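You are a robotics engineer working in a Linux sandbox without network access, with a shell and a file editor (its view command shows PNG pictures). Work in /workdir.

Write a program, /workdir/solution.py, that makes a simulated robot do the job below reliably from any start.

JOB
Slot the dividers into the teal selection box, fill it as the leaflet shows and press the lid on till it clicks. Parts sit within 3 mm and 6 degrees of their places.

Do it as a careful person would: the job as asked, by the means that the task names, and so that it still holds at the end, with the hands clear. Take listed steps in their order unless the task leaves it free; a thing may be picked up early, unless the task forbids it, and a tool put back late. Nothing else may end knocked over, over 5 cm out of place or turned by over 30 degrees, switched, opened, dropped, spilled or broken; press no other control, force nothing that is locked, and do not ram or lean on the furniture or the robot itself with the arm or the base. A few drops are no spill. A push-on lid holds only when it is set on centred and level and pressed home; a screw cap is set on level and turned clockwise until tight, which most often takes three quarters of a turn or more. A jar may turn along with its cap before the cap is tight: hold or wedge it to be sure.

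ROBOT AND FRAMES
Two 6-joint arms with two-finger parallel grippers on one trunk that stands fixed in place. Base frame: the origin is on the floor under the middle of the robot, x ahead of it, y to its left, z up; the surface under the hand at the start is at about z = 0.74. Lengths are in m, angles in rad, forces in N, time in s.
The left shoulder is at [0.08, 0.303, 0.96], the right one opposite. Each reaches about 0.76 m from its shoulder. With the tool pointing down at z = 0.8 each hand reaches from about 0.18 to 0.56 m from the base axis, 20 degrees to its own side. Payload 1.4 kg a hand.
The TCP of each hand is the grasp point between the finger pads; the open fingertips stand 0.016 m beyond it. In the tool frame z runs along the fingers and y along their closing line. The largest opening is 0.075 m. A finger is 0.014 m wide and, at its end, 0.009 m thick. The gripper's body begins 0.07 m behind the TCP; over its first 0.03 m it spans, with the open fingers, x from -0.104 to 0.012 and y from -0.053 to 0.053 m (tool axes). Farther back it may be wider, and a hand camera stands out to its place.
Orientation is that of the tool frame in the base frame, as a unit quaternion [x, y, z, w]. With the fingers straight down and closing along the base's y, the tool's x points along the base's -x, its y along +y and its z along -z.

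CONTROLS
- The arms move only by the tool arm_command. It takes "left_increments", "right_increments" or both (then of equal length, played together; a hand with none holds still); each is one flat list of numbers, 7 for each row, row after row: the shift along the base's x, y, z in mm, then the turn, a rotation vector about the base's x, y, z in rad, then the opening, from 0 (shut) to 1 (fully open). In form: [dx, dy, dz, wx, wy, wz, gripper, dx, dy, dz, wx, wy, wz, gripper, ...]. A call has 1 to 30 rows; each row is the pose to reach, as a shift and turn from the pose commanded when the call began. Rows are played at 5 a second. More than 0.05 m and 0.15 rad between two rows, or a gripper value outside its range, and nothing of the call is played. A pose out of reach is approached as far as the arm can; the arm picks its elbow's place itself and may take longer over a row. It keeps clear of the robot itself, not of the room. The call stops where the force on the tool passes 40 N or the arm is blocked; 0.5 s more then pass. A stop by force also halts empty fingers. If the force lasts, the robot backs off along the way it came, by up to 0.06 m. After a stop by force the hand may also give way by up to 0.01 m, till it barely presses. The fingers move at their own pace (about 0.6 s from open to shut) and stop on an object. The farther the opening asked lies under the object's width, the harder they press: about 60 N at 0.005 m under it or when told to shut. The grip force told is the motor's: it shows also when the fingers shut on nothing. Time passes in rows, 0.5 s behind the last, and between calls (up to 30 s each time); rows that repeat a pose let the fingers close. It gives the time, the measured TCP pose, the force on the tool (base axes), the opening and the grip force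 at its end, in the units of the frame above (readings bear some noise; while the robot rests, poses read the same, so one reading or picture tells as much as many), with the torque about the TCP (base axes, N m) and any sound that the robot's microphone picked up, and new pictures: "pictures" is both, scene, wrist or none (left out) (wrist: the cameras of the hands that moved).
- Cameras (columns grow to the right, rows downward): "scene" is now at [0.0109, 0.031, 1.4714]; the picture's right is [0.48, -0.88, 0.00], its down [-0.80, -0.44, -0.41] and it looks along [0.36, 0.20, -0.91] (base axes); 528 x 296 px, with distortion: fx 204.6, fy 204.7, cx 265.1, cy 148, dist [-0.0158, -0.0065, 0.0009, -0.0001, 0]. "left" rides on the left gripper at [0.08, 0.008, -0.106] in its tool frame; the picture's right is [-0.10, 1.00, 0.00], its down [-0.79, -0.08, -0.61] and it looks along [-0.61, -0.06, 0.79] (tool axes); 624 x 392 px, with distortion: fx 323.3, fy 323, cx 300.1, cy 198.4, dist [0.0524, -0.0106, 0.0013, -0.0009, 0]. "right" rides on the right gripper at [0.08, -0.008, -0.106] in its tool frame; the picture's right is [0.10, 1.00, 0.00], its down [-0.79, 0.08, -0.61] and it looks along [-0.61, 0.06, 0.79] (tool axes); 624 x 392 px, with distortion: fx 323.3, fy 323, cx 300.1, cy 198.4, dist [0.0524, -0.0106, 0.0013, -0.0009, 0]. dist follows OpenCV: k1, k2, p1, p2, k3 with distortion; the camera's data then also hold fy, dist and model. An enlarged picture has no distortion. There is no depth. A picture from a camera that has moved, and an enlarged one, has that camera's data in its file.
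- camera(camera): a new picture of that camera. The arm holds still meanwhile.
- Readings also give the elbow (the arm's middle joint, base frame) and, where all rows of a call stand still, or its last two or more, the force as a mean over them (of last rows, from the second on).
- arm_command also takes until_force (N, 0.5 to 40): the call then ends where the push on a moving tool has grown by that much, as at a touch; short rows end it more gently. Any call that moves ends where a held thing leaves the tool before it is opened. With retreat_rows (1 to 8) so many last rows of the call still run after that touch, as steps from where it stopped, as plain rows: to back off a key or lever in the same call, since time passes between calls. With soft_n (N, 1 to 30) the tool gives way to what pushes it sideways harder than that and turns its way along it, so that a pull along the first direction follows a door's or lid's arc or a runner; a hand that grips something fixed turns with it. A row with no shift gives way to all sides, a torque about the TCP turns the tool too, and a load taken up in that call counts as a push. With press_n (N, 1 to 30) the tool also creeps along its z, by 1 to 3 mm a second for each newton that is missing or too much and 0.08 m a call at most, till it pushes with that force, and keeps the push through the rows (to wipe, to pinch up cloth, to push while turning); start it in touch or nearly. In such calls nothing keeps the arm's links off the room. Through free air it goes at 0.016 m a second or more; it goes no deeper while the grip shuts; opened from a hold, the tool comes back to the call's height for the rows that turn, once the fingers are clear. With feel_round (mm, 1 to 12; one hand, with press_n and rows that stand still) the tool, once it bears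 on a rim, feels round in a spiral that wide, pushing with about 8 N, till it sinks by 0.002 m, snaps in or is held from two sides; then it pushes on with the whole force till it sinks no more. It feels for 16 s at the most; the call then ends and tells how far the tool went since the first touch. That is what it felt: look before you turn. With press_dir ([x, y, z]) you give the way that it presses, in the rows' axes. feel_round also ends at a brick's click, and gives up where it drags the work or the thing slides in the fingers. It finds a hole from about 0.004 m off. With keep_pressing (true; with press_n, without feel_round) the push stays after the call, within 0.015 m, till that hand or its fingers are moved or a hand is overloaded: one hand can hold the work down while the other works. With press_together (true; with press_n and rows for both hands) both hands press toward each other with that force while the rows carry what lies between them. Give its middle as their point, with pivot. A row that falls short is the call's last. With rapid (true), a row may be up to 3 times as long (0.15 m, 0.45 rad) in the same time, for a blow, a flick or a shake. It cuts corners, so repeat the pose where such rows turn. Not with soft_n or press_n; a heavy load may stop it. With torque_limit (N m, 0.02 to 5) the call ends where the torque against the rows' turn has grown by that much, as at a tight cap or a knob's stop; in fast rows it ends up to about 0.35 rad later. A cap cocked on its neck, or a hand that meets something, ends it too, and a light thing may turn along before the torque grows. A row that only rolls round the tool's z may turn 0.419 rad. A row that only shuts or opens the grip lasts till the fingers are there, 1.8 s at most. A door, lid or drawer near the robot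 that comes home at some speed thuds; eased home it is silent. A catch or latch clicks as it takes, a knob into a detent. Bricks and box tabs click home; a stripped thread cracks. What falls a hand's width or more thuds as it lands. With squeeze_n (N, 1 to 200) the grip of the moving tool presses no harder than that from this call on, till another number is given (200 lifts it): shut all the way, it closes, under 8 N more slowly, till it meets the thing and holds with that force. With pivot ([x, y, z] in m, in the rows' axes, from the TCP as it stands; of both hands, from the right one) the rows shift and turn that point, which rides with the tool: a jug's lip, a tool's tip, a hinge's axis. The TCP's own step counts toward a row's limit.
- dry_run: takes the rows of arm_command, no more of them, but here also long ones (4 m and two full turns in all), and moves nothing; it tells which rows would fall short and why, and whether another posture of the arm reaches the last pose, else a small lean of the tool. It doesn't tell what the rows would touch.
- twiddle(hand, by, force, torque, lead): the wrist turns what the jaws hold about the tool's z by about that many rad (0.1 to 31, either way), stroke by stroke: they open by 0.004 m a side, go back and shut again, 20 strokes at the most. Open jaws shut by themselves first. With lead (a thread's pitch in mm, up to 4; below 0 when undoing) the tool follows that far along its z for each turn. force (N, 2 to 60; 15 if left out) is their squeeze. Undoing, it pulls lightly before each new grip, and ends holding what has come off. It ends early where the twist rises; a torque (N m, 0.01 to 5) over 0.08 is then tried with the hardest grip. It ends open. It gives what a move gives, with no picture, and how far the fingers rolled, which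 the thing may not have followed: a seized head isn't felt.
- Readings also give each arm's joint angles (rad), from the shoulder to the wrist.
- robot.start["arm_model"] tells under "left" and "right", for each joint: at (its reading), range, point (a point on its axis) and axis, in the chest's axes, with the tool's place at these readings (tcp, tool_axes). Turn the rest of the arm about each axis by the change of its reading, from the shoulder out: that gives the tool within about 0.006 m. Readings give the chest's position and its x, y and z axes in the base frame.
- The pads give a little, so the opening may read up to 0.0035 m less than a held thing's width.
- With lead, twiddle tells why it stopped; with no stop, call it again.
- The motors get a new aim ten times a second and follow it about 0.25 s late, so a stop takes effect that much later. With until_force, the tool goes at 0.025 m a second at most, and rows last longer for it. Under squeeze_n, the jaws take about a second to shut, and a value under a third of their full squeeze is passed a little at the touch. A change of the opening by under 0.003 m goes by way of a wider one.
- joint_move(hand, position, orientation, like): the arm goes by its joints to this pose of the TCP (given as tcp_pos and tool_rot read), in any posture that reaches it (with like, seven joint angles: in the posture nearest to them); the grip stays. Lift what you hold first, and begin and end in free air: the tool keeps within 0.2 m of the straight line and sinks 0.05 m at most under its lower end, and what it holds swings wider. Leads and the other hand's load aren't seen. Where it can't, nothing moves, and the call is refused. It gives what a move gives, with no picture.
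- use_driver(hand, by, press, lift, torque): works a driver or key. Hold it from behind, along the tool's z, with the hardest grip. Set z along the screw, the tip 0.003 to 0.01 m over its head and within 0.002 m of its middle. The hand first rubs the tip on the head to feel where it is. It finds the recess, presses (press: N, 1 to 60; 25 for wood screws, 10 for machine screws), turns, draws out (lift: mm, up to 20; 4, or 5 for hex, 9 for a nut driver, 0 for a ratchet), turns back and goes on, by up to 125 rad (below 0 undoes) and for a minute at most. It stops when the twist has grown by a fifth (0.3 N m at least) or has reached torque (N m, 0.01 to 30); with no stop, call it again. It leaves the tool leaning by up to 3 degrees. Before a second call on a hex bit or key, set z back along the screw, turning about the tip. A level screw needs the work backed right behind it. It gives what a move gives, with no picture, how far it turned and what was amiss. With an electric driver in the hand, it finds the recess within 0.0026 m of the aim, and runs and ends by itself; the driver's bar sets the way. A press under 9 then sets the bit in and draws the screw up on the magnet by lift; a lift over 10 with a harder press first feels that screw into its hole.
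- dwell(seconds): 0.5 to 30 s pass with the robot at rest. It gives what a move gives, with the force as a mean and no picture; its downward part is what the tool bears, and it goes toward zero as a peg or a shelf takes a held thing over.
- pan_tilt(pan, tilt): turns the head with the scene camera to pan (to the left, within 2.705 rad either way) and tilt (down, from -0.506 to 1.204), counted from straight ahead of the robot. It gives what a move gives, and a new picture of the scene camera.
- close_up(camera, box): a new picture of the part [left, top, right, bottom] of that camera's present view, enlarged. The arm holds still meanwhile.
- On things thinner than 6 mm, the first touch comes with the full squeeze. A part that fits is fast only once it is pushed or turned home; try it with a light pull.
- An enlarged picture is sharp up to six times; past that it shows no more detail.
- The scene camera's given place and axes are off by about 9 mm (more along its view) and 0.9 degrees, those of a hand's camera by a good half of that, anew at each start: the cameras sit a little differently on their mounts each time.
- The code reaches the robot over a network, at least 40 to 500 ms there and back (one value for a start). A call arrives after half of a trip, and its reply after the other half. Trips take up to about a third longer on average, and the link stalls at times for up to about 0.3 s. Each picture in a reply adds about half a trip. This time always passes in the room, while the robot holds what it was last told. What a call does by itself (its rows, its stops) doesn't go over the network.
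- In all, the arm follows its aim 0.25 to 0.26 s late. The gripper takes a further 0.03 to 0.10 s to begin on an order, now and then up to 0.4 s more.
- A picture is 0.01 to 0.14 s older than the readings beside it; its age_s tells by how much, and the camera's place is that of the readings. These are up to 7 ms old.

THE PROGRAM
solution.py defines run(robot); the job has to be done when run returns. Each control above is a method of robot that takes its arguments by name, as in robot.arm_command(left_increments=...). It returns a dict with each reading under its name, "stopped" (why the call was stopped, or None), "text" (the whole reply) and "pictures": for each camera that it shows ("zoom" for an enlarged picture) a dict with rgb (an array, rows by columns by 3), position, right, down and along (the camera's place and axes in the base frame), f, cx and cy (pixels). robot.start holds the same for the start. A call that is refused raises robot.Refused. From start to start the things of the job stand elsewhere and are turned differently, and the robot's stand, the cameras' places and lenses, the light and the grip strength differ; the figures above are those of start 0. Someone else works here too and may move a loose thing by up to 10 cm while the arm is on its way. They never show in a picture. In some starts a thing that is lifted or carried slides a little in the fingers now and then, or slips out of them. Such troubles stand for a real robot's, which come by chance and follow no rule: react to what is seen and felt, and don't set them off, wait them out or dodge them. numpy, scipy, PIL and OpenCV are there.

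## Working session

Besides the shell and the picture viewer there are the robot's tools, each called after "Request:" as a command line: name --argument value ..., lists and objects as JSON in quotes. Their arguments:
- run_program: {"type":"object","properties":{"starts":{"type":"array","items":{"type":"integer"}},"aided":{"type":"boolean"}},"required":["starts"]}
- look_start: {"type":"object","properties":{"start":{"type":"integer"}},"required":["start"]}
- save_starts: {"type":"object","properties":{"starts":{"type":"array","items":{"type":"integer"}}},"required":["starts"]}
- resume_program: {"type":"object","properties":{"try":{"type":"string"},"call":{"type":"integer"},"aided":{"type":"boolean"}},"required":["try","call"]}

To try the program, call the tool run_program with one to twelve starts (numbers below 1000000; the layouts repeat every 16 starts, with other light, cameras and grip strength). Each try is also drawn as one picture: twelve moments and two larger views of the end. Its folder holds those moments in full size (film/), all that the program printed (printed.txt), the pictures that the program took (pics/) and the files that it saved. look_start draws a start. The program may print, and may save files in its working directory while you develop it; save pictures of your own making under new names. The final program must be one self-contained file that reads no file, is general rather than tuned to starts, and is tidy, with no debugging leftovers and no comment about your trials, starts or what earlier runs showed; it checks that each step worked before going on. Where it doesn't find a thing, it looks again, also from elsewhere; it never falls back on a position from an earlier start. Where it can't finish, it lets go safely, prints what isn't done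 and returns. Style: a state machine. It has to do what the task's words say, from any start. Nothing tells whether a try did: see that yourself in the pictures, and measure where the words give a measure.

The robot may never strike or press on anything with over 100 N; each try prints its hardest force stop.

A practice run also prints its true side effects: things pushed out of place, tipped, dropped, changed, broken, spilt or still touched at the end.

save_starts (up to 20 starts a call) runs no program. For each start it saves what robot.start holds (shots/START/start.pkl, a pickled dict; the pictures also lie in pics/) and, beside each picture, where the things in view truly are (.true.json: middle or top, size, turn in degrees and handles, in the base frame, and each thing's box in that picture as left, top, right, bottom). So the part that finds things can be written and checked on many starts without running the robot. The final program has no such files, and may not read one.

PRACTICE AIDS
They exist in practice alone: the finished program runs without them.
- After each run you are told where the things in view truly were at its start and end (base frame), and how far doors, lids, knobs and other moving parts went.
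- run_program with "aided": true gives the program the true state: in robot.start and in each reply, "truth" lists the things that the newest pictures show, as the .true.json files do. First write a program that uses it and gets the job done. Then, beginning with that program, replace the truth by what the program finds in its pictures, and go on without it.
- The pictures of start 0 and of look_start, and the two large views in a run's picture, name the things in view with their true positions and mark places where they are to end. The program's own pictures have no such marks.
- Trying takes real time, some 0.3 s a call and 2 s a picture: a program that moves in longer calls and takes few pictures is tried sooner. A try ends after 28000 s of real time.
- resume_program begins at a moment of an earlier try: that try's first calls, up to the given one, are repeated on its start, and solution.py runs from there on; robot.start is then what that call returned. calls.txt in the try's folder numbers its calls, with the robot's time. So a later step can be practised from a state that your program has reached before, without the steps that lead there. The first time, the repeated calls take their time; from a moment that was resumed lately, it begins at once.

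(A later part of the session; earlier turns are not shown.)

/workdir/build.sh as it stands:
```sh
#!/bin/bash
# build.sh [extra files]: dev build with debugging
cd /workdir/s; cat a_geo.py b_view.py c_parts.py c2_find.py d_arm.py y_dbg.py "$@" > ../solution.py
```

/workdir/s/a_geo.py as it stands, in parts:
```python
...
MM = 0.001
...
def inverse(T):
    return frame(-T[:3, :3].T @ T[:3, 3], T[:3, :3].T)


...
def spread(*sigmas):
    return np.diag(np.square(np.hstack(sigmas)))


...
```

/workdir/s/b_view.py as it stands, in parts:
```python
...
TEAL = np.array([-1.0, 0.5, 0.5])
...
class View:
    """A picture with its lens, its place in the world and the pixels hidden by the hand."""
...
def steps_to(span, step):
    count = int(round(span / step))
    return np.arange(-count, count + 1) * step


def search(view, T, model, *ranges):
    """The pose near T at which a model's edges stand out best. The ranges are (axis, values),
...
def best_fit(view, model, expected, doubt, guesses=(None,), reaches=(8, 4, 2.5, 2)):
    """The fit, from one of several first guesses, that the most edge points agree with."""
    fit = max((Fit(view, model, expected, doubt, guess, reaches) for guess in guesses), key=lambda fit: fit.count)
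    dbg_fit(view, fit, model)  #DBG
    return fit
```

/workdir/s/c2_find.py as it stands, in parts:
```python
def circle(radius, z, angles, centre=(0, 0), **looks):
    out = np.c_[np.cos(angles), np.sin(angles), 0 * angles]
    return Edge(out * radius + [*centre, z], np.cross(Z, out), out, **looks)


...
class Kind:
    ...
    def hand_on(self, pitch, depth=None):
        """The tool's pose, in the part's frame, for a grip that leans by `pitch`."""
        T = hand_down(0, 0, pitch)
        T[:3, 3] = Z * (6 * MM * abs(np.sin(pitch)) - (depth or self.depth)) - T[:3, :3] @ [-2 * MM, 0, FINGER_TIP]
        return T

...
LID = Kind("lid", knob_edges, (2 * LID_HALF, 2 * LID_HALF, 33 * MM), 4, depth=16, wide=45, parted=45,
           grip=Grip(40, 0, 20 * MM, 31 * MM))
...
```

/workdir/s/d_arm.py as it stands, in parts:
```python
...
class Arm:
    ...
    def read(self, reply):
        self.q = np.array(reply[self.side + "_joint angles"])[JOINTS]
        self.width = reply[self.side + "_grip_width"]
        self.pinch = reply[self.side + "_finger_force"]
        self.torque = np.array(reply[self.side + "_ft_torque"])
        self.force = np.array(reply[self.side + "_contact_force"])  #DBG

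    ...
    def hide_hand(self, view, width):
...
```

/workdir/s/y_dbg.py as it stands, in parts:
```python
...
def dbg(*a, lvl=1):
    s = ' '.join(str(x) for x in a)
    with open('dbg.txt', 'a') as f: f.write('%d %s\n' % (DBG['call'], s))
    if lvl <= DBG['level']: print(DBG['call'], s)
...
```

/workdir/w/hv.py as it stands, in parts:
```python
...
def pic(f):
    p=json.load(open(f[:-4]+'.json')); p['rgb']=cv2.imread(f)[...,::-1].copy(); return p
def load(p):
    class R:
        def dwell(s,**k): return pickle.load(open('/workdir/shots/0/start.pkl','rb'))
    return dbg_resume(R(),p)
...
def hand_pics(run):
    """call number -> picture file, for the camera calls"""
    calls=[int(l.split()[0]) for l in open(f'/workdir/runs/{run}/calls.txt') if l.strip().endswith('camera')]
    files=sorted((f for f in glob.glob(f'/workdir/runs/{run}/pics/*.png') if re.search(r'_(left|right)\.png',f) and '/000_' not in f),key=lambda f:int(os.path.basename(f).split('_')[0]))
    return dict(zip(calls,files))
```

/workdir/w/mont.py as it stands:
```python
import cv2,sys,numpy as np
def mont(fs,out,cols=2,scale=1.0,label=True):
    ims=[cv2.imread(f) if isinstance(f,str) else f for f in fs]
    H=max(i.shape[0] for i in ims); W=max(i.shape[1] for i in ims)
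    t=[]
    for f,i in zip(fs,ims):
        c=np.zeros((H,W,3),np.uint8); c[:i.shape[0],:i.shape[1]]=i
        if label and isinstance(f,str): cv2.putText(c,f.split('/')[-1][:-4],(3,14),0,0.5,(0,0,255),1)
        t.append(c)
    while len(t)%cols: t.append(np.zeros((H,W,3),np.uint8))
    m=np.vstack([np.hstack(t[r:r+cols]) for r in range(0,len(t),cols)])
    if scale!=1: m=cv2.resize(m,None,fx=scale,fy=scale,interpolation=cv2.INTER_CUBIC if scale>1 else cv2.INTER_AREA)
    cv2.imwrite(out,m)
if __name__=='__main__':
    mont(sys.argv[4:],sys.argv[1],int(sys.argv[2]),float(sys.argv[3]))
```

```bash
cd /workdir; cat s/c2_find.py
```

```text
def circle(radius, z, angles, centre=(0, 0), **looks):
    out = np.c_[np.cos(angles), np.sin(angles), 0 * angles]
    return Edge(out * radius + [*centre, z], np.cross(Z, out), out, **looks)


def brownie_edges(eye, kind, width=BROWNIE, boxed=False):
    """The top's far edges, the layers of the near sides and the dots; `width` is that along y."""
    edges = []
    for normal in SIDES:
        along = np.cross(Z, normal)
        s = np.linspace(-16, 16, 13)[:, None] * MM * along
        beyond = eye @ normal - BROWNIE / 2
        if beyond > 0.11 * eye[2]:
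            edges += [Edge(normal * BROWNIE / 2 - Z * depth + s, along, -Z) for depth in kind.layers[:1 if boxed else 2]]
        elif beyond < 0.025 * eye[2]:
            axis = normal * (BROWNIE / 2 - 1.1 * MM) - Z * 1.1 * MM
            outward = unit(np.cross(axis - eye, along))
            outward *= np.sign(outward @ normal)
            edges.append(Edge(axis + outward * 1.1 * MM + s, along, outward, least=1.5))
    angles = np.linspace(0, 2 * np.pi, 8 if len(kind.dots) > 1 else 20, endpoint=False)
    edges += [circle(kind.dot_radius, 0.2 * MM, angles, dot, tone=-LIGHT) for dot in kind.dots]
    for edge in edges:
        edge.points = edge.points * [1, width / BROWNIE, 1]
    return edges


def divider_edges(eye, kind, racked=False):
    """In the rack, the top's edges. Over the box, the outline, whether seen from above or side on."""
    s = np.linspace(-72, 72, 37)[:, None] * MM
    whole = s[np.abs(np.abs(s[:, 0]) - SLOT) > 5 * MM]
    half, near = DIVIDER / 2, Y * np.sign(eye[1])
    side_on = abs(eye[1]) > 0.2 * eye[2] and not racked
    inner = np.abs(whole[:, 0]) < (40 * MM if racked else 1)
    edges = []
    for part, tone in ((whole[inner], LIGHT if racked or side_on else -TEAL), (whole[~inner], None)):
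        edges += [Edge(part * X - near * half[1], X, -near, tone, 4),
                  Edge(part * X + near * half[1] - Z * (0 if racked else DIVIDER[2]), X, near, tone, 4)]
    for end in (X, -X):
        facing = eye @ end > half[0]
        if side_on:
            corner = end * half[0] + near * half[1] * (-1 if facing else 1)
            edges.append(Edge(corner - Z * np.linspace(5, 17, 7)[:, None] * MM, Z, end, least=4, span=0))
        else:
            corner = end * (half[0] - MM) - Z * (DIVIDER[2] - MM if facing else MM)
            edges.append(Edge(np.tile(corner, (4, 1)), Y, end, least=3, span=0))
    return edges


def knob_edges(eye, kind):
    """The outline of the teal knob on the clear lid."""
    heading = np.arctan2(eye[1], eye[0])
    return [circle(13.55 * MM, -0.4 * MM, heading + np.pi + np.linspace(-1.6, 1.6, 19), tone=TEAL),
            circle(13.85 * MM, -21 * MM, heading + np.linspace(-1.1, 1.1, 13), tone=TEAL)]


# The squeeze, the opening that the fingers may not pass, and the least and most opening of a sound hold.
Grip = namedtuple("Grip", "squeeze stop least most")


class Kind:
    """A kind of part, with how it is seen and gripped. A part's frame lies in the middle of its top."""

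    def __init__(self, name, edges, size, turns, depth, wide, parted, grip, **looks):
        self.name, self.edges, self.size = name, edges, np.array(size)
        self.turns = [level(0, 2 * np.pi * i / turns) for i in range(turns)]
        self.depth, self.wide, self.parted = (length * MM for length in (depth, wide, parted))
        self.grip = grip
        self.__dict__.update(looks)
        self.corners = np.array([[x, y, z] for x in (-0.5, 0.5) for y in (-0.5, 0.5) for z in (0, -1)]) * self.size

    def model(self, **options):
        return lambda eye: self.edges(eye, self, **options)

    def hand_on(self, pitch, depth=None):
        """The tool's pose, in the part's frame, for a grip that leans by `pitch`."""
        T = hand_down(0, 0, pitch)
        T[:3, 3] = Z * (6 * MM * abs(np.sin(pitch)) - (depth or self.depth)) - T[:3, :3] @ [-2 * MM, 0, FINGER_TIP]
        return T

    def nearest(self, pose, other):
        """The one among a part's like poses that is turned most nearly as another pose."""
        return max((pose @ T for T in self.turns), key=lambda T: T[:3, 0] @ other[:3, 0])


def divider(name):
    return Kind(name, divider_edges, DIVIDER, 2, depth=9, wide=22, parted=18, grip=Grip(40, 0, 1 * MM, 5 * MM))


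def brownie(name, grip, layers, dot_radius, dots=((0, 0),)):
    return Kind(name, brownie_edges, (BROWNIE, BROWNIE, BROWNIE_HEIGHT), 4, depth=9, wide=55, parted=46, grip=grip,
                layers=np.array(layers) * MM, dot_radius=dot_radius * MM, dots=np.array(dots) * MM)


FUDGY, CAKEY = Grip(1.3, 32.5 * MM, 24 * MM, 38.4 * MM), Grip(1.5, 0, 24 * MM, 39.8 * MM)
NOTCH_UP, NOTCH_DOWN = divider("notch-up divider"), divider("notch-down divider")
RASPBERRY = brownie("raspberry brownie", FUDGY, (4.5, 28.9), 5.95)
TOFFEE = brownie("toffee brownie", FUDGY, (6.4, 21), 8.95)
PISTACHIO = brownie("pistachio blondie", CAKEY, (0.9, 28.9), 2.8, [(x, y) for x in (-9, 9) for y in (-9, 9)])
LID = Kind("lid", knob_edges, (2 * LID_HALF, 2 * LID_HALF, 33 * MM), 4, depth=16, wide=45, parted=45,
           grip=Grip(40, 0, 20 * MM, 31 * MM))
DIVIDERS, BROWNIES = (NOTCH_UP, NOTCH_DOWN), (RASPBERRY, TOFFEE, PISTACHIO)


class Part:
    def __init__(self, kind, pose):
        self.kind, self.pose = kind, pose

    def distance(self, pose):
        return np.linalg.norm(self.pose[:2, 3] - pose[:2, 3])


def in_cells(kind, *cells):
    return [Part(kind, level([i * CELL, j * CELL, BROWNIE_HEIGHT - BOX_DEPTH])) for i, j in cells]


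# The leaflet's steps, as places in the box's frame.
DIVIDER_TOP = -13 * MM
LEAFLET = [*(Part(NOTCH_UP, level([x, 0, DIVIDER_TOP], np.pi / 2)) for x in (SLOT, -SLOT)),
           *(Part(NOTCH_DOWN, level([0, y, DIVIDER_TOP])) for y in (SLOT, -SLOT)),
           *in_cells(RASPBERRY, (0, 0)),
           *in_cells(TOFFEE, (0, -1), (1, 0), (-1, 0), (0, 1)),
           *in_cells(PISTACHIO, (1, -1), (-1, -1), (1, 1), (-1, 1)),
           Part(LID, level(Z * 24.5 * MM))]


# ---------------------------------------------------------------- finding things

class Plan:
    """The tints of some views, laid flat onto a level plane."""

    STEP = 1.5 * MM

    def __init__(self, views, height, low, high):
        self.views = views
        x, y = (np.arange(a, b, self.STEP) for a, b in zip(low, high))
        self.points = np.stack(np.broadcast_arrays(x[:, None], y, height), -1)
        tints, nearest = np.zeros(self.points.shape, np.float32), np.zeros(self.points.shape[:2])
        for view in views:
            uv = view.pixels(self.points).astype(np.float32)
            inward = self.inward(view, uv)
            better = inward > nearest
            tints[better] = cv2.remap(view.tints, uv[..., 0], uv[..., 1], cv2.INTER_LINEAR)[better]
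            nearest[better] = inward[better]
        self.red, self.yellow, self.light = np.moveaxis(tints, 2, 0)
        self.seen = nearest > 0

    @staticmethod
    def inward(view, uv):
        return np.min(np.minimum(uv, view.size - uv), -1) * view.shows(uv)

    def best_view(self, point):
        return max(self.views, key=lambda view: self.inward(view, view.pixels(point)))

    def covers(self, part):
        cells = np.round((apply(part.pose, part.kind.corners * [1, 1, 0])[:, :2] - self.points[0, 0, :2]) / self.STEP).astype(int)
        return np.all((cells >= 0) & (cells < self.seen.shape)) and self.seen[tuple(cells.T)].all()

    def mean(self, values, outer, inner=0.0):
        """The mean of the seen values in a ring round each point."""
        radius = np.hypot(*np.meshgrid(*[steps_to(outer, self.STEP)] * 2))
        ring = ((radius <= outer) & (radius >= inner)).astype(np.float32)
        total, weight = (cv2.filter2D(np.float32(v * self.seen), -1, ring) for v in (values, 1))
        return total / np.maximum(weight, 0.6 * ring.sum())

    def peaks(self, score, least, apart, most):
        tops = np.argwhere((score > least) & (score >= maximum_filter(score, 5)))
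        found = []
        for top in sorted(map(tuple, tops), key=lambda top: -score[top]):
            if all(np.linalg.norm(self.points[top] - other) > apart for other in found):
                found.append(self.points[top])
        return found[:most]


def ramp(values, start, full):
    return np.clip((values - start) / (full - start), 0, 1)


ROUGH = spread([3 * MM] * 2, 2 * MM, [0.01] * 2, 0.06)


def confirm(view, model, pose, least, *ranges):
    """Search for a model round a pose in the world and fit it. Returns its pose, or None."""
    guess = search(view, inverse(view.pose) @ pose, model, *ranges)
    fit = best_fit(view, model, guess, ROUGH, reaches=(4, 2.5, 2))
    dbg("confirm", pose[:3, 3] * 1000, (view.pose @ fit.T)[:3, 3] * 1000, "share %.2f n %d" % (fit.share, fit.count), lvl=3)  #DBG
    if fit.share < least or fit.count < 15:
        return None
    found = view.pose @ fit.T
    return level(found[:3, 3], yaw_of(found))


def is_iced(view, pose):
    """Whether the border of a brownie's top is of one hue."""
    border = np.concatenate([normal * 15 * MM + steps_to(14 * MM, 2 * MM)[:, None] * np.cross(Z, normal) for normal in SIDES])
    tints = view.tints_at(apply(pose, border))
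    if len(tints) < 30:
        return False
    low, middle, high = np.percentile(tints[:, :2], [10, 50, 90], axis=0)
    return np.all(high - low < 0.17 + 0.2 * np.abs(middle))


def find_brownies(plan, known):
    pink = ramp(plan.red, 0.1, 0.25) * ramp(plan.yellow - 0.15 * plan.red, 0.08, -0.02)
    orange = ramp(plan.red, 0.04, 0.13) * ramp(plan.yellow, -0.03, 0.04)
    dark_dot = ramp(plan.mean(plan.light, 17 * MM, 11 * MM) - plan.mean(plan.light, 7 * MM), -0.05, 0.15)
    green = plan.yellow - 1.5 * plan.red
    specks = ramp(plan.mean(green, 2.2 * MM) - plan.mean(green, 7 * MM, 4.5 * MM), 0.06, 0.25)
    pale = ramp(np.abs(plan.red), 0.2, 0.1)
    fours = []
    for yaw in np.arange(0, np.pi / 2, 0.13):
        shifts = [np.round(apply(level(0, yaw), [*dot, 0])[:2] / plan.STEP).astype(int) for dot in PISTACHIO.dots]
        fours.append(np.mean(np.sort([np.roll(specks, shift, (0, 1)) for shift in shifts], 0)[:3], 0))
    scores = {RASPBERRY: plan.mean(pink, 21 * MM),
              TOFFEE: plan.mean(orange, 20 * MM, 11 * MM) * dark_dot * (1 - 0.5 * plan.mean(orange, 7 * MM)),
              PISTACHIO: cv2.blur(np.max(fours, 0), (2, 2)) * plan.mean(pale, 18 * MM)}
    plan.scores = scores  #DBG
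    leads = [(part.kind, part.pose[:3, 3]) for part in known if part.kind in BROWNIES and plan.covers(part)]
    leads += [(kind, point) for kind, score in scores.items() for point in plan.peaks(score, 0.4, 20 * MM, 12)]
    near, found = steps_to(9 * MM, 1.5 * MM), []
    for kind, point in leads:
        if any(part.distance(level(point)) < 30 * MM for part in found):
            continue
        view, start = plan.best_view(point), level([*point[:2], TRAYED_TOP])
        pose = confirm(view, kind.model(), start, 0.7, (0, near), (1, near), (5, np.arange(0, np.pi / 2, 0.13)))
        if pose is None:
            continue
        as_known = any(part.kind is kind and part.distance(pose) < 8 * MM for part in known)
        if as_known or is_iced(view, pose) or confirm(view, kind.model(), pose, 0.85) is not None:
            found.append(Part(kind, pose))
    return found


def is_wood(red, yellow):
    return (red > 0.13) & (yellow > 0.17)


def racked_kind(view, pose):
    """The kind of a divider, by the two dark gaps in its top; None if it isn't cream amid wood."""
    beside = view.tints_at(apply(pose, [[x, y, -0.018] for x in steps_to(0.036, 0.006) for y in steps_to(0.018, 0.006)]))
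    top = apply(pose, steps_to(40 * MM, 0.5 * MM)[:, None] * X)
    tints = view.tints_at(top)
    if len(tints) < len(top) or abs(np.median(tints[:, 0])) > 0.12 or np.mean(is_wood(*beside.T[:2])) < 0.25:
        return None
    dips = np.median(tints[:, 2]) - gaussian_filter1d(tints[:, 2], 1.5)
    gap = int(round(2 * SLOT / (0.5 * MM)))
    dbg("notch", pose[:3, 3] * 1000, "%.2f" % np.minimum(dips[:-gap], dips[gap:]).max(), lvl=3)  #DBG
    return NOTCH_UP if np.minimum(dips[:-gap], dips[gap:]).max() > 0.12 else NOTCH_DOWN


def rack_slots(plan):
    """Poses from which to search for dividers, all across each patch of wood of the rack's size."""
    wood = np.uint8(is_wood(plan.red, plan.yellow))
    wood = cv2.morphologyEx(wood, cv2.MORPH_OPEN, np.ones((2, 2)))
    wood = cv2.morphologyEx(wood, cv2.MORPH_CLOSE, cv2.getStructuringElement(cv2.MORPH_ELLIPSE, (15, 15)))
    for outline in cv2.findContours(wood, cv2.RETR_EXTERNAL, cv2.CHAIN_APPROX_NONE)[0]:
        (column, row), sides, angle = cv2.minAreaRect(outline)
        if 55 * MM < min(sides) * plan.STEP and max(sides) * plan.STEP < 165 * MM:
            middle = plan.points[int(row), int(column)]
            eye = plan.best_view(middle).pose[:3, 3]
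            middle = eye + (middle - eye) * (eye[2] - RACK_TOP) / (eye[2] - middle[2])
            for yaw in (-np.radians(angle), np.pi / 2 - np.radians(angle)):
                for across in steps_to(66 * MM, 22 * MM):
                    yield level([*middle[:2], RACKED_TOP], yaw) @ frame(Y * across)


def find_dividers(plan, known):
    """The dividers that stand in the wooden rack."""
    found = []
    for start in [*(part.pose for part in known if part.kind in DIVIDERS), *rack_slots(plan)]:
        if found and abs(found[0].pose[:3, 0] @ start[:3, 0]) < 0.7:
            continue
        view = plan.best_view(start[:3, 3])
        pose = confirm(view, NOTCH_UP.model(racked=True), start, 0.6, (0, steps_to(12 * MM, 2 * MM)),
                       (1, steps_to(12 * MM, MM)), (5, steps_to(0.12, 0.02)))
        if pose is not None and all(abs((inverse(other.pose) @ pose)[1, 3]) > 20 * MM for other in found):
            kind = racked_kind(view, pose)
            if kind is not None:
                found.append(Part(kind, pose))
    return found


def square_lid(view, pose, span):
    """Turn the lid's pose, by up to `span`, till the faint lines of its rim run true along its sides.
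    Returns the pose, and how many times better than elsewhere the lines run there."""
    along, across = steps_to(72 * MM, 2 * MM)[:, None, None], LID_HALF + np.arange(-7, 5.1, 0.5)[:, None] * MM
    bands = np.array([normal * across + np.cross(Z, normal) * along - Z * 25 * MM for normal in SIDES])
    light = cv2.GaussianBlur(view.rgb.mean(2), (0, 0), 0.7)
    poses, scores = [pose @ level(0, yaw) for yaw in steps_to(span, 0.009)], []
    for T in poses:
        uv = view.pixels(apply(T, bands))
        strips = map_coordinates(light, [uv[..., 1], uv[..., 0]], order=1)
        slopes = (strips[..., 2:] - strips[..., :-2]) * view.shows(uv).all(2, keepdims=True)
        scores.append(np.mean(slopes / (np.abs(slopes) + 1.5), 1).var(1).sum())
    dbg("square lid", "%.1f deg, %.1f" % (np.degrees(steps_to(span, 0.009)[np.argmax(scores)]), max(scores) / (np.median(scores) + 1e-9)))  #DBG
    return poses[np.argmax(scores)], max(scores) / (np.median(scores) + 1e-9)


def find_lid(plan, known):
    teal = ramp(plan.red, -0.12, -0.25)
    score = plan.mean(teal, 14 * MM) - 2 * plan.mean(teal, 50 * MM, 35 * MM)
    near = steps_to(10 * MM, 1.5 * MM)
    for point in plan.peaks(score, 0.5, 30 * MM, 3):
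        view = plan.best_view(point)
        knob = confirm(view, LID.model(), level(point), 0.5, (0, near), (1, near))
        if knob is None:
            continue
        for part in known:
            if part.kind is LID and part.distance(knob) < 15 * MM:
                return [Part(LID, square_lid(view, level(knob[:3, 3], yaw_of(part.pose)), 0.12)[0])]
        pose, clearness = square_lid(view, knob, np.pi / 4)
        if clearness > 2.5:
            return [Part(LID, pose)]
    return []


def spot_box(plan):
    """The rough pose of the large teal patch, or None."""
    teal = ramp(plan.red, -0.1, -0.22)
    for point in plan.peaks(plan.mean(teal, 90 * MM), 0.4, 0.1, 1):
        patch = np.uint8((teal > 0.5) & (np.linalg.norm(plan.points - point, axis=2) < 0.135))
        outline = max(cv2.findContours(patch, cv2.RETR_EXTERNAL, cv2.CHAIN_APPROX_NONE)[0], key=len)
        return level(point, wrap(-np.radians(cv2.minAreaRect(outline)[2]), np.pi / 2))
    return None
```

```bash
cd /workdir; cat s/a_geo.py s/b_view.py s/c_parts.py; cat w/knob.py
```

```text
from collections import Counter, namedtuple
from contextlib import suppress
from functools import cached_property

import cv2
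import numpy as np
from scipy.ndimage import gaussian_filter1d, map_coordinates, maximum_filter
from scipy.spatial.transform import Rotation

X, Y, Z = np.eye(3)
MM = 0.001


# ---------------------------------------------------------------- geometry

def turn(w):
    return cv2.Rodrigues(np.asarray(w, float))[0]


def turn_vector(R):
    return Rotation.from_matrix(R).as_rotvec()


def frame(p=(0, 0, 0), R=None):
    T = np.eye(4)
    T[:3, 3] = p
    if R is not None:
        T[:3, :3] = R
    return T


def level(p, yaw=0.0):
    return frame(p, turn(Z * yaw))


def inverse(T):
    return frame(-T[:3, :3].T @ T[:3, 3], T[:3, :3].T)


def apply(T, points):
    return np.asarray(points, float) @ T[:3, :3].T + T[:3, 3]


def from_twist(v):
    return frame(v[:3], turn(v[3:]))


def to_twist(T):
    return np.r_[T[:3, 3], turn_vector(T[:3, :3])]


def raised(T, height):
    return frame(Z * height) @ T


def yaw_of(T):
    return np.arctan2(T[1, 0], T[0, 0])


def wrap(angle, period=2 * np.pi):
    return (angle + period / 2) % period - period / 2


def unit(v):
    return v / np.maximum(np.linalg.norm(v, axis=-1, keepdims=True), 1e-12)


def skew(v):
    return np.cross(np.eye(3), v)


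def spread(*sigmas):
    return np.diag(np.square(np.hstack(sigmas)))


def hand_down(p, yaw=0.0, pitch=0.0):
    """Tool pose with the fingers down; pitch leans them away from the hand's camera."""
    return frame(p, turn(Z * yaw) @ turn(-Y * pitch) @ np.diag([-1.0, 1.0, -1.0]))


# ---------------------------------------------------------------- pictures and edge fitting

TEAL = np.array([-1.0, 0.5, 0.5])
LIGHT = np.array([0.4, 0.3, 0.3])


class View:
    """A picture with its lens, its place in the world and the pixels hidden by the hand."""

    def __init__(self, picture):
        self.picture = picture
        self.rgb = np.asarray(picture["rgb"], np.float32)
        self.size = np.array(self.rgb.shape[1::-1])
        axes = np.array([picture["right"], picture["down"], picture["along"]]).T
        self.pose = frame(picture["position"], Rotation.from_matrix(axes).as_matrix())
        self.focal = np.array([picture["f"], picture.get("fy", picture["f"])])
        self.centre = np.array([picture["cx"], picture["cy"]])
        self.dist = np.array(picture.get("dist", np.zeros(5)), float)
        self.hidden = np.zeros(self.rgb.shape[:2], np.uint8)

    @cached_property
    def slopes(self):
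        soft = cv2.GaussianBlur(self.rgb, (0, 0), 1.2)
        return np.stack(np.gradient(soft, axis=(1, 0)), -1)

    @cached_property
    def tints(self):
        """Redness, yellowness and lightness in logarithms, less the picture's colour cast."""
        tints = np.log(self.rgb + 10) @ np.float32([[1, 0, 1 / 3], [-1, 1, 1 / 3], [0, -1, 1 / 3]])
        hues, grey = tints[::4, ::4, :2].reshape(-1, 2), np.zeros(2)
        for radius in (0.25, 0.15, 0.1):
            near = np.linalg.norm(hues - grey, axis=1) < radius
            grey = np.median(hues[near], 0) if near.any() else grey
        return tints - np.float32([*grey, 0])

    def project(self, points):
        """Pixels of points that are given in the camera's frame."""
        depth = np.maximum(points[..., 2], 1e-3)
        x, y = (np.clip(points[..., i] / depth, -1.6, 1.6) for i in (0, 1))
        k1, k2, p1, p2, k3 = self.dist
        r2 = x * x + y * y
        k = 1 + r2 * (k1 + r2 * (k2 + r2 * k3))
        bent = [x * k + 2 * p1 * x * y + p2 * (r2 + 2 * x * x), y * k + p1 * (r2 + 2 * y * y) + 2 * p2 * x * y]
        return np.stack(bent, -1) * self.focal + self.centre

    def pixels(self, world_points):
        return self.project(apply(inverse(self.pose), world_points))

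    def colours(self, uv):
        where = [uv[..., 1], uv[..., 0]]
        return np.stack([map_coordinates(self.rgb[..., c], where, order=1, mode="nearest") for c in range(3)], -1)

    def tints_at(self, world_points):
        """The tints at those of some points that the picture shows."""
        uv = self.pixels(world_points)
        where = uv[self.shows(uv)].T[::-1]
        return np.stack([map_coordinates(self.tints[..., c], where, order=1) for c in range(3)], -1)

    def shows(self, uv):
        cell = np.clip(np.round(uv).astype(int), 0, self.size - 1)
        inside = np.all((uv > 3) & (uv < self.size - 4), -1)
        return inside & (self.hidden[cell[..., 1], cell[..., 0]] == 0)

    def hide(self, points, margin):
        """Mark the outline of points in the camera's frame as hidden."""
        hull = cv2.convexHull(np.round(self.project(points)).astype(np.int32))
        cv2.fillConvexPoly(self.hidden, hull, 1)
        cv2.polylines(self.hidden, [hull], True, 1, 2 * margin + 1)


class Edge:
    """Points along an edge of a model. Going outward the picture drops in `tone`, changes in any
    way if that is None, or has a thin bright line in it if `line` is set."""

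    def __init__(self, points, along, outward, tone=None, least=2.5, line=False, span=1.5):
        self.points = points
        self.along, self.outward = (np.broadcast_to(v, points.shape) for v in (along, outward))
        self.tone, self.least, self.line, self.span = tone, least, line, span

    def pictured(self, view, T):
        """The points that a view shows, their pixels, and the ways along and out across the edge."""
        uv = view.project(apply(T, self.points))
        seen = view.shows(uv)
        points, uv = self.points[seen], uv[seen]
        along = unit(view.project(apply(T, points + self.along[seen] * 1e-4)) - uv)
        across = along[:, ::-1] * [1, -1]
        outward = view.project(apply(T, points + self.outward[seen] * 1e-4)) - uv
        return points, uv, along, across * np.where(np.sum(across * outward, 1) < 0, -1, 1)[:, None]


def steps_to(span, step):
    count = int(round(span / step))
    return np.arange(-count, count + 1) * step


def search(view, T, model, *ranges):
    """The pose near T at which a model's edges stand out best. The ranges are (axis, values),
    with the axes of a twist: 0 to 2 shift and 3 to 5 turn."""
    grids = [[np.zeros(1)] * 3, [np.zeros(1)] * 3]
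    for axis, values in ranges:
        grids[axis // 3][axis % 3] = values
    shifts, spins = (np.stack(np.meshgrid(*grid), -1).reshape(-1, 3) for grid in grids)
    best = (-np.inf, T)
    for spin in spins:
        turned = T @ frame(R=turn(spin))
        votes, count = np.zeros(len(shifts)), 10
        for edge in model(inverse(turned)[:3, 3]):
            points, _, _, across = edge.pictured(view, turned)
            uv = view.project(apply(turned, points) + (shifts @ T[:3, :3].T)[:, None])
            cell = np.clip(np.round(uv).astype(int), 0, view.size - 1)
            slope = np.einsum("spcd,pd->spc", view.slopes[cell[..., 1], cell[..., 0]], across)
            strength = np.linalg.norm(slope, axis=2) if edge.tone is None else -slope @ edge.tone
            votes += np.sum(view.shows(uv) * strength / (np.abs(strength) + 3 * edge.least), 1)
            count += len(points)
        if votes.max() / count > best[0]:
            best = (votes.max() / count, T @ frame(shifts[np.argmax(votes)], turn(spin)))
    return best[1]


def trace(view, T, edge, reach):
    """Look for an edge within `reach` pixels of where the model's pose T puts it."""
    points, uv, along, across = edge.pictured(view, T)
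    steps = np.arange(-reach - 4, reach + 4.1, 0.5)
    grid = uv[:, None] + steps[:, None] * across[:, None]
    strip = np.mean([view.colours(grid + k * along[:, None]) for k in np.arange(-edge.span, edge.span + 0.1, 1.5)], 0)
    if edge.line:
        strength = -4 * gaussian_filter1d(strip @ edge.tone, 2.4, axis=1, order=2)
    else:
        slope = 2 * gaussian_filter1d(strip, 1.5, axis=1, order=1)
        strength = np.linalg.norm(slope, axis=2) if edge.tone is None else -slope @ edge.tone
    left, mid, right = strength[:, 7:-9], strength[:, 8:-8], strength[:, 9:-7]
    peaks = mid * ((mid >= left) & (mid > right) & (mid > edge.least))
    best = np.argmax(peaks / (1 + (steps[8:-8] / reach) ** 2), 1)
    rows = np.arange(len(points))
    a, b, c = left[rows, best], mid[rows, best], right[rows, best]
    offset = steps[8:-8][best] + np.clip(0.25 * (a - c) / np.minimum(a - 2 * b + c, -1e-6), -0.5, 0.5)
    hits = uv + offset[:, None] * across
    found = (peaks[rows, best] > 0) & view.shows(hits)
    return points[found], hits[found], across[found], len(points)


class Fit:
    """Pose T of a model in a camera's frame, from its edges and from an expected pose with the
    covariance `doubt`. `share` is the part of the visible edge points that agree with it."""

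    def __init__(self, view, model, expected, doubt, guess, reaches):
        self.T = expected if guess is None else guess
        self.doubt, self.share, self.count = doubt, 0.0, 0
        prior = np.linalg.inv(doubt)
        for reach in reaches:
            traces = [trace(view, self.T, edge, reach) for edge in model(inverse(self.T)[:3, 3])]
            if sum(len(t[0]) for t in traces) < 6:
                self.share, self.count = 0.0, 0
                break
            points, hits, across = (np.concatenate([t[i] for t in traces]) for i in range(3))
            scale = max(reach / 4, 0.5)

            def misses(T):
                return np.sum((view.project(apply(T, points)) - hits) * across, 1)

            for _ in range(4):
                miss = misses(self.T)
                J = np.array([misses(self.T @ from_twist(d)) - miss for d in 1e-6 * np.eye(6)]).T / 1e-6
                weight = 1 / (1 + (miss / scale) ** 2) / (1 + scale ** 2)
                self.doubt = np.linalg.inv(J.T @ (J * weight[:, None]) + prior)
                pull = J.T @ (weight * miss) + prior @ to_twist(inverse(expected) @ self.T)
                self.T = self.T @ from_twist(-self.doubt @ pull)
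            self.count = int(np.sum(np.abs(misses(self.T)) < 1.0))
            self.share = self.count / sum(t[3] for t in traces)
        self.shift = to_twist(inverse(expected) @ self.T)
        self.surprise = float(np.sqrt(self.shift @ prior @ self.shift))


def best_fit(view, model, expected, doubt, guesses=(None,), reaches=(8, 4, 2.5, 2)):
    """The fit, from one of several first guesses, that the most edge points agree with."""
    fit = max((Fit(view, model, expected, doubt, guess, reaches) for guess in guesses), key=lambda fit: fit.count)
    dbg_fit(view, fit, model)  #DBG
    return fit


# ---------------------------------------------------------------- the parts and the fingers

TABLE = 0.74
SIDES = np.array([X, Y, -X, -Y])

# The box's frame lies in the middle of its rim, at the rim's top.
BOX_TOP = TABLE + 45 * MM
BOX_HALF, RIM_RADIUS, BOX_DEPTH = 81 * MM, 1.5 * MM, 35.5 * MM
SLOT, CELL = 26 * MM, 52.3 * MM
DIVIDER = np.array([155, 3, 22]) * MM
BROWNIE, BROWNIE_HEIGHT = 40 * MM, 30 * MM
LID_HALF = 84.3 * MM
RACK_TOP, RACKED_TOP, TRAYED_TOP = TABLE + 12 * MM, TABLE + 30 * MM, TABLE + 33.5 * MM

# A finger's edges in the tool's frame (mm); y counts outward from its pad.
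FINGER_FRONT = 6.0
FINGER_OUTER = np.array([[-36, -24, -14, -6, -2, 2, 8, 14], [17.2, 12.27, 8.0, 5.81, 5.32, 4.58, 3.53, 2.48]])
FINGER_BACK = np.array([[-40, -30, -20, -10, 0, 8, 15], [-65.9, -51.4, -38.1, -29.5, -19.9, -12.9, -7.0],
                        [1.68, 2.39, 0.94, 0.43, -0.31, -0.42, -0.31]])
FINGER_TIP = 16 * MM
FULL_OPENING = 75 * MM


def finger_edges(opening):
    edges = []
    for side in (-1, 1):
        z = np.linspace(13, -35, 25)
        outer = np.c_[np.full(25, FINGER_FRONT), side * np.interp(z, *FINGER_OUTER), z]
        z = np.linspace(13, -39, 18)
        back = np.c_[np.interp(z, *FINGER_BACK[:2]), side * np.interp(z, *FINGER_BACK[::2]), z]
        pad = side * Y * opening / 2
        for points, outward in ((outer, side * Y), (back, -side * Y)):
            edges.append(Edge(points * MM + pad, unit(np.gradient(points, axis=0)), outward, least=6))
        tip = np.array([FINGER_FRONT * MM, side * MM, FINGER_TIP]) + pad
        edges.append(Edge(np.tile(tip, (4, 1)), Y, Z, least=6))
    return edges


def box_edges(eye):
    """The rim's outline against what is not teal, and the light line round the floor."""
    edges = []
    for normal in SIDES:
        along = np.cross(Z, normal)
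        s = np.linspace(-72, 72, 37)[:, None] * MM
        axis = normal * (BOX_HALF - RIM_RADIUS) - Z * RIM_RADIUS
        outward = unit(np.cross(axis - eye, along))
        outward *= np.sign(outward @ normal)
        beyond = eye @ normal - (BOX_HALF - RIM_RADIUS)
        if beyond < -4 * MM:
            edges.append(Edge(axis + outward * RIM_RADIUS + s * along, along, outward, TEAL))
        elif beyond > 4 * MM:
            edges.append(Edge(axis - outward * RIM_RADIUS + s * along, along, -outward, Y))
        if beyond < -20 * MM:
            floor = normal * 77.1 * MM - Z * 34.5 * MM + s[np.abs(np.abs(s[:, 0]) - SLOT) > 9 * MM] * along
            at_rim = floor + (eye - floor) * (-floor[:, 2:] / (eye[2] - floor[:, 2:]))
            edges.append(Edge(floor[np.abs(at_rim[:, :2]).max(1) < 76 * MM], along, normal, X, 0.8, line=True))
    return edges


def aim_at_box(view, T):
    """Turn the box's expected pose T in the camera's frame till it covers the teal patch."""
    corners = np.array([[x, y, z] for x in (-1, 1) for y in (-1, 1) for z in (-0.4, 0)]) * BOX_HALF
    outline = np.concatenate([np.linspace(a, b, 9) for a in corners for b in corners])
    step, pad = 4, 18
    small = view.size // step
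    shape = np.zeros(small[::-1] + 2 * pad, np.float32)
    cv2.fillConvexPoly(shape, cv2.convexHull(np.round(view.project(apply(T, outline)) / step + pad).astype(np.int32)), 1)
    teal = np.where(view.rgb @ TEAL > 0.12 * view.rgb[..., 1] + 3, 1.0, -1.0) * (view.hidden == 0)
    teal = cv2.resize(teal.astype(np.float32), tuple(small.tolist()), interpolation=cv2.INTER_AREA)
    best = cv2.minMaxLoc(cv2.matchTemplate(shape, teal, cv2.TM_CCORR))[3]
    du, dv = (pad - np.array(best)) * step / view.focal
    return frame(R=turn([-dv, du, 0])) @ T


def box_guesses(view, T, span):
    """Poses near T that cover the teal patch, from nearer to farther by a part `span` of the distance."""
    return [aim_at_box(view, frame(k * T[:3, 3]) @ T) for k in steps_to(span, span / 3)]


def teal_share(view, T):
    """The part of the box's rim, at the pose T in the camera's frame, that the picture shows as teal."""
    rim = np.concatenate([normal * (BOX_HALF - RIM_RADIUS) + steps_to(72 * MM, 4 * MM)[:, None] * np.cross(Z, normal) for normal in SIDES])
    return np.sum(view.tints_at(apply(view.pose @ T, rim))[:, 0] < -0.1) / len(rim)


import sys; sys.path.insert(0,'/workdir/w')
from hv import *
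for d in sorted(glob.glob('/workdir/runs/03[045]_*')):
    run=os.path.basename(d); L=open(d+'/dbg.txt').read().split('\n')
    st=sorted(glob.glob(d+'/state*.pkl'))
    if not st: continue
    j=load(st[-1]); P=hand_pics(run); on=False; out=[]
    for l in L:
        m=re.match(r'\d+ == \d+ (\w+) .*?(left|right).*pitch ([\d.]+)',l)
        if m: on=m[1]=='lid'; side=m[2]; pitch=float(m[3]); out.append('//') if on else 0
        if on and re.match(r'\d+ held \[',l):
            c=int(l.split()[0]); arm=j.arms[side=='right']; v=View(pic(P[c])); arm.hide_hand(v,0.026)
            T=inverse(arm.mount)@inverse(LID.hand_on(pitch))
            near=steps_to(9*MM,MM)
            g=search(v,T,LID.model(),(0,near),(2,near))
            f=best_fit(v,LID.model(),T,spread(4*MM,0.5*MM,3*MM,0.05,0.05,0.001),[None,g],(5,3,2,2))
            out.append('%.0f,%.0f/%.0f,%.0f(%d)'%(f.shift[0]*1e3,f.shift[2]*1e3,f.shift[3]*1e3,f.shift[4]*1e3,f.share*10))
        if on and 'pressed' in l: out.append('OK' if 'True' in l else 'FAIL')
    if out: print(run[2:],pitch,' '.join(out))
```

```bash
cd /workdir; cat w/lg.sh w/hv.py w/ed.py w/grips.py; grep -n "== 13" -A45 runs/035_start55/dbg.txt | grep -v "follow\|trim\|confirm\|-- " | head -60
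```

```text
#!/bin/bash
# lg.sh run n : last n lines of condensed log
grep -v "confirm\|notch \[\|found\| follow \| trim \|^[0-9]* -- " runs/$1/dbg.txt | tail -${2:-20} | tr -s ' ' | cut -c1-${3:-130}
import sys,pickle,json,glob; sys.path.insert(0,'/workdir')
from solution import *
import solution
DBG['draw']=False
def pic(f):
    p=json.load(open(f[:-4]+'.json')); p['rgb']=cv2.imread(f)[...,::-1].copy(); return p
def load(p):
    class R:
        def dwell(s,**k): return pickle.load(open('/workdir/shots/0/start.pkl','rb'))
    return dbg_resume(R(),p)
def survey_views(run):
    j=load(sorted(glob.glob(f'/workdir/runs/{run}/state*.pkl'))[0]); V=[]
    for f in sorted(glob.glob(f'/workdir/runs/{run}/pics/*_zoom.png'))[1:7]:
        v=View(pic(f)); v.pose=j.scene_fix@v.pose; V.append(v)
    return j,V
import re,os
def hand_pics(run):
    """call number -> picture file, for the camera calls"""
    calls=[int(l.split()[0]) for l in open(f'/workdir/runs/{run}/calls.txt') if l.strip().endswith('camera')]
    files=sorted((f for f in glob.glob(f'/workdir/runs/{run}/pics/*.png') if re.search(r'_(left|right)\.png',f) and '/000_' not in f),key=lambda f:int(os.path.basename(f).split('_')[0]))
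    return dict(zip(calls,files))
def sub(f, pairs):
    f='/workdir/s/'+f; s=open(f).read()
    for a,b in pairs:
        assert s.count(a)==1,(f,a,s.count(a))
        s=s.replace(a,b)
    open(f,'w').write(s)
def between(f, a, b, new):
    f='/workdir/s/'+f; s=open(f).read()
    assert s.count(a)==1,(f,a,s.count(a))
    i=s.index(a); j=s.index(b,i+len(a)) if b else len(s)
    open(f,'w').write(s[:i]+new+s[j:])
import sys,glob,re
for d in sorted(glob.glob('runs/%s_start*'%sys.argv[1])):
    try: L=open(d+'/dbg.txt').read().split('\n')
    except: continue
    out=[];cur=None
    for l in L:
        m=re.match(r'(\d+) == (\d+) (\w+) \w+ ?(left|right)?',l)
        if m: cur=[m[3][0]+(m[4] or '?')[0],m[1],[]] if m[3][0] in 'rtp' else None; 
        if m and cur: out.append(cur)
        if cur is None: continue
        m=re.search(r'grasp off.*width ([\d.]+) ([-\d.]+)',l)
        if m: cur[2].append('%s/%s'%(m[1],m[2]))
        m=re.search(r'held still.* w ([\d.]+) f ([-\d.]+)',l)
        if m and (len(cur[2])<2 or abs(float(cur[2][-1].split('/')[0])-float(m[1]))>0.3): cur[2].append('%s/%s'%(m[1],m[2]))
    print(d[5:], ' | '.join('%s %s'%(c[0],'>'.join(c[2])) for c in out if c[2]))
879:411 == 13 lid right [ 486.3 -388.6  773.1] yaw 77>91 pitch 0.0
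883-413 square lid 0.0 deg, 5.8
884-413 found [('lid', [481, -392, 771])]
887-415 aim [ 0.1 -0.3 -2.1  4.6 -3.7  0. ] share 1.00 s 0.9
888-415   miss [-1.   0.1  3.3 -7.3  2.6 -7.4]
894-418 last look [ 2.2 -0.6  0.5 -0.1 -0.8 -0. ] share 0.34
896-418 BACK OFF
899:420 == 13 lid right [ 482.  -392.2  770.9] yaw 77>91 pitch 0.0
903-423 square lid 0.0 deg, 6.3
904-423 found [('lid', [482, -393, 772])]
907-425 aim [ 1.9  0.7 -1.5  3.3 -3.7  0.3] share 1.00 s 1.1
908-425   miss [-0.1 -0.8  2.3 -1.6  2.3  1. ]
912-427 last look [ 0.2 -0.5 -0.  -0.  -0.1 -0. ] share 0.44
913-428 grasp off [ 0.3 -0.   0.4 -1.4 -1.7 -1. ] width 25.9 36.6
916-430 held [ 0.1  0.1  0.   0.1 -0.2  0. ] share 0.52 n 11 w 25.9
917-430 square lid -0.5 deg, 5.2
921-433 held [-0.2  0.  -0.1  0.1 -0.2  0. ] share 0.76 n 16 w 26.0
922-433 box right [-0.  -0.4 -0.1 -1.   0.3 -2.8] share 0.41 n 30 s 0.6
923-433   align [ 0.2  0.9 -3.   4.9 -3.4 -2.1]
931-437 held [ 0.1  0.1 -0.1  0.1 -0.9  0. ] share 0.81 n 17 w 26.0
932-437 box right [ 0.5 -0.4 -0.1 -1.  -0.6 -3.6] share 0.38 n 28 s 1.1
933-437   align [  0.6   0.4  -3.3   6.8 -11.5   3.2]
936-439 held [ 0.1  0.  -0.1  0.  -0.8  0. ] share 0.90 n 19 w 26.0
937-439 box right [ 0.1 -0.   0.4  0.1 -0.5 -2.2] share 0.33 n 24 s 0.6
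938-439 lid near [ 0.2  0.6  7.8  4.9 -0.8  4.2]
943-442   ! None ['heard: snap']
944-442 pressed [ 1.6 -1.  -2.2  0.2 -4.5  0.2] True
```

```bash
cd /workdir; ls runs/035_start55/fit41[58]* runs/035_start55/fit427* runs/035_start55/fit430*; python3 w/mont.py /tmp/m.png 2 0.6 runs/035_start55/fit415* runs/035_start55/fit418* runs/035_start55/fit427* runs/035_start55/fit430*
```

```text
runs/035_start55/fit415_334.jpg
runs/035_start55/fit418_335.jpg
runs/035_start55/fit427_338.jpg
runs/035_start55/fit430_339.jpg
```

View /tmp/m.png

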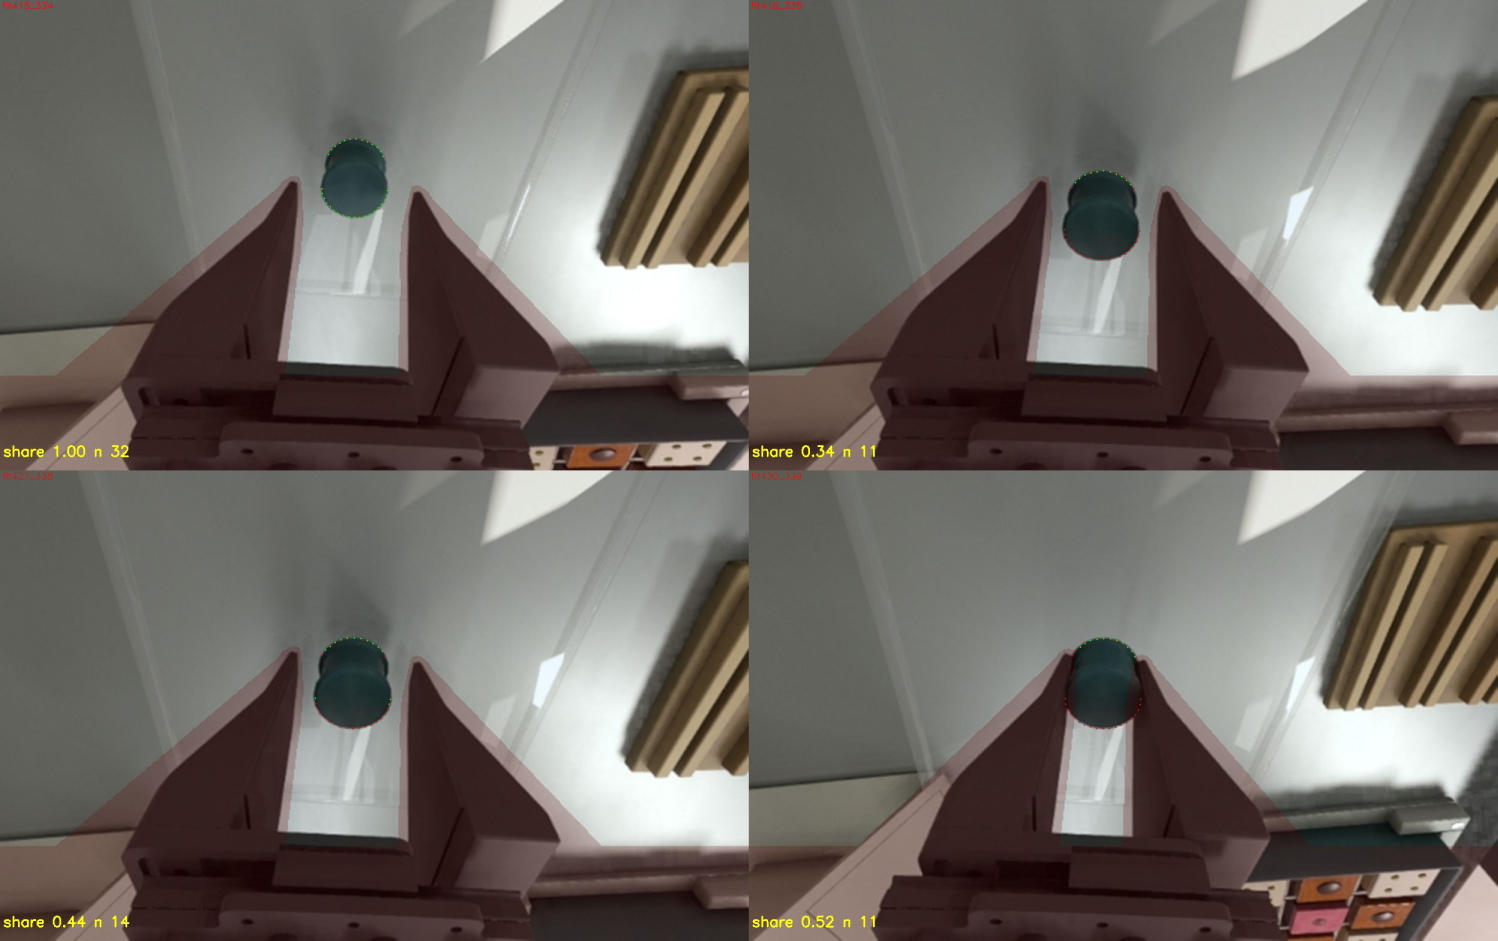

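```bash
cd /workdir; ./build.sh e_job.py; cat > w/knob2.py <<'E'
import sys; sys.path.insert(0,'/workdir/w')
from hv import *
def mk(t1,t2):
    def m(eye):
        heading = np.arctan2(eye[1], eye[0])
        return [circle(13.55 * MM, -0.4 * MM, heading + np.pi + np.linspace(-1.6, 1.6, 19), tone=t1),
            circle(13.85 * MM, -21 * MM, heading + np.linspace(-1.1, 1.1, 13), tone=t2)]
    return m
M={'TT':mk(TEAL,TEAL),'NT':mk(None,TEAL),'NN':mk(None,None),'RR':mk(-X,-X)}
R={k:[] for k in M}
for d in sorted(glob.glob('/workdir/runs/03[045]_*')):
    run=os.path.basename(d); L=open(d+'/dbg.txt').read().split('\n')
    st=sorted(glob.glob(d+'/state*.pkl'))
    if not st: continue
    j=load(st[-1]); P=hand_pics(run); on=False
    for l in L:
        m=re.match(r'\d+ == \d+ (\w+) .*?(left|right).*pitch ([\d.]+)',l)
        if m: on=m[1]=='lid'; side=m[2]; pitch=float(m[3])
        if on and re.match(r'\d+ (held|last look) \[',l):
            c=int(l.split()[0]); arm=j.arms[side=='right']; v=View(pic(P[c])); arm.hide_hand(v,0.026 if 'held' in l else 0.045)
            T=inverse(arm.mount)@inverse(LID.hand_on(pitch))
            near=steps_to(9*MM,MM)
            for k,mod in M.items():
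                g=search(v,T,mod,(0,near),(2,near),*([] if 'held' in l else [(1,steps_to(2*MM,MM))]))
                f=best_fit(v,mod,T,spread(4*MM,0.5*MM if 'held' in l else 1.5*MM,3*MM,0.05,0.05,0.001),[None,g],(5,3,2,2))
                R[k].append([f.share,*f.shift*1e3,'held' in l,int(run.split('start')[1])])
np.set_printoptions(precision=2)
for k,r in R.items():
    r=np.array(r)
    for h in (0,1):
        s=r[(r[:,7]==h)&~np.isin(r[:,8],[52,57])]
        print(k,h,len(s),'share pct',np.percentile(s[:,0],[0,5,25,50]),'med',np.median(s[:,1:6],0),'roll',np.percentile(s[:,4],[0,5,95,100]),'pitch',np.percentile(s[:,5],[0,5,95,100]))
pickle.dump(R,open('/tmp/R.pkl','wb'))
E
python3 w/knob2.py
```

```text
TT 0 16 share pct [0.38 0.4  0.66 1.  ] med [ 0.48 -0.52 -0.13 -1.53 -7.01] roll [-9.19 -7.71 15.89 17.96] pitch [-24.83 -18.25   0.51   1.85]
TT 1 75 share pct [0.48 0.57 0.82 0.95] med [ 0.11  0.1   0.   10.58 -4.8 ] roll [-1.15  3.65 17.34 26.47] pitch [-21.99 -15.95   0.8    3.56]
NT 0 16 share pct [0.88 0.9  0.94 1.  ] med [ 0.14 -0.58  0.61 -1.04 -1.82] roll [-7.99 -7.64 15.14 17.47] pitch [-17.34 -13.83   3.64   4.27]
NT 1 75 share pct [0.86 0.9  1.   1.  ] med [-0.03  0.1   0.39  9.13 -4.85] roll [ 3.41  4.3  16.01 29.41] pitch [-15.78 -14.47   1.4    2.01]
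NN 0 16 share pct [1. 1. 1. 1.] med [-0.12 -0.59  0.81  0.02 -0.06] roll [-11.97  -9.55  12.82  15.52] pitch [-16.16 -11.95   5.     5.76]
NN 1 75 share pct [0.95 1.   1.   1.  ] med [-0.3   0.08  0.65  8.65 -1.71] roll [ 2.48  4.18 14.39 29.57] pitch [-11.5  -11.01   4.3    4.75]
RR 0 16 share pct [0.94 0.96 1.   1.  ] med [-0.1  -0.59  0.78 -0.22 -0.38] roll [-11.88  -9.52  13.02  15.52] pitch [-16.32 -12.21   4.69   5.46]
RR 1 75 share pct [0.91 0.95 1.   1.  ] med [-0.29  0.08  0.63  8.63 -0.49] roll [ 2.47  4.11 14.51 29.59] pitch [-11.96 -11.27   3.74   4.66]
```

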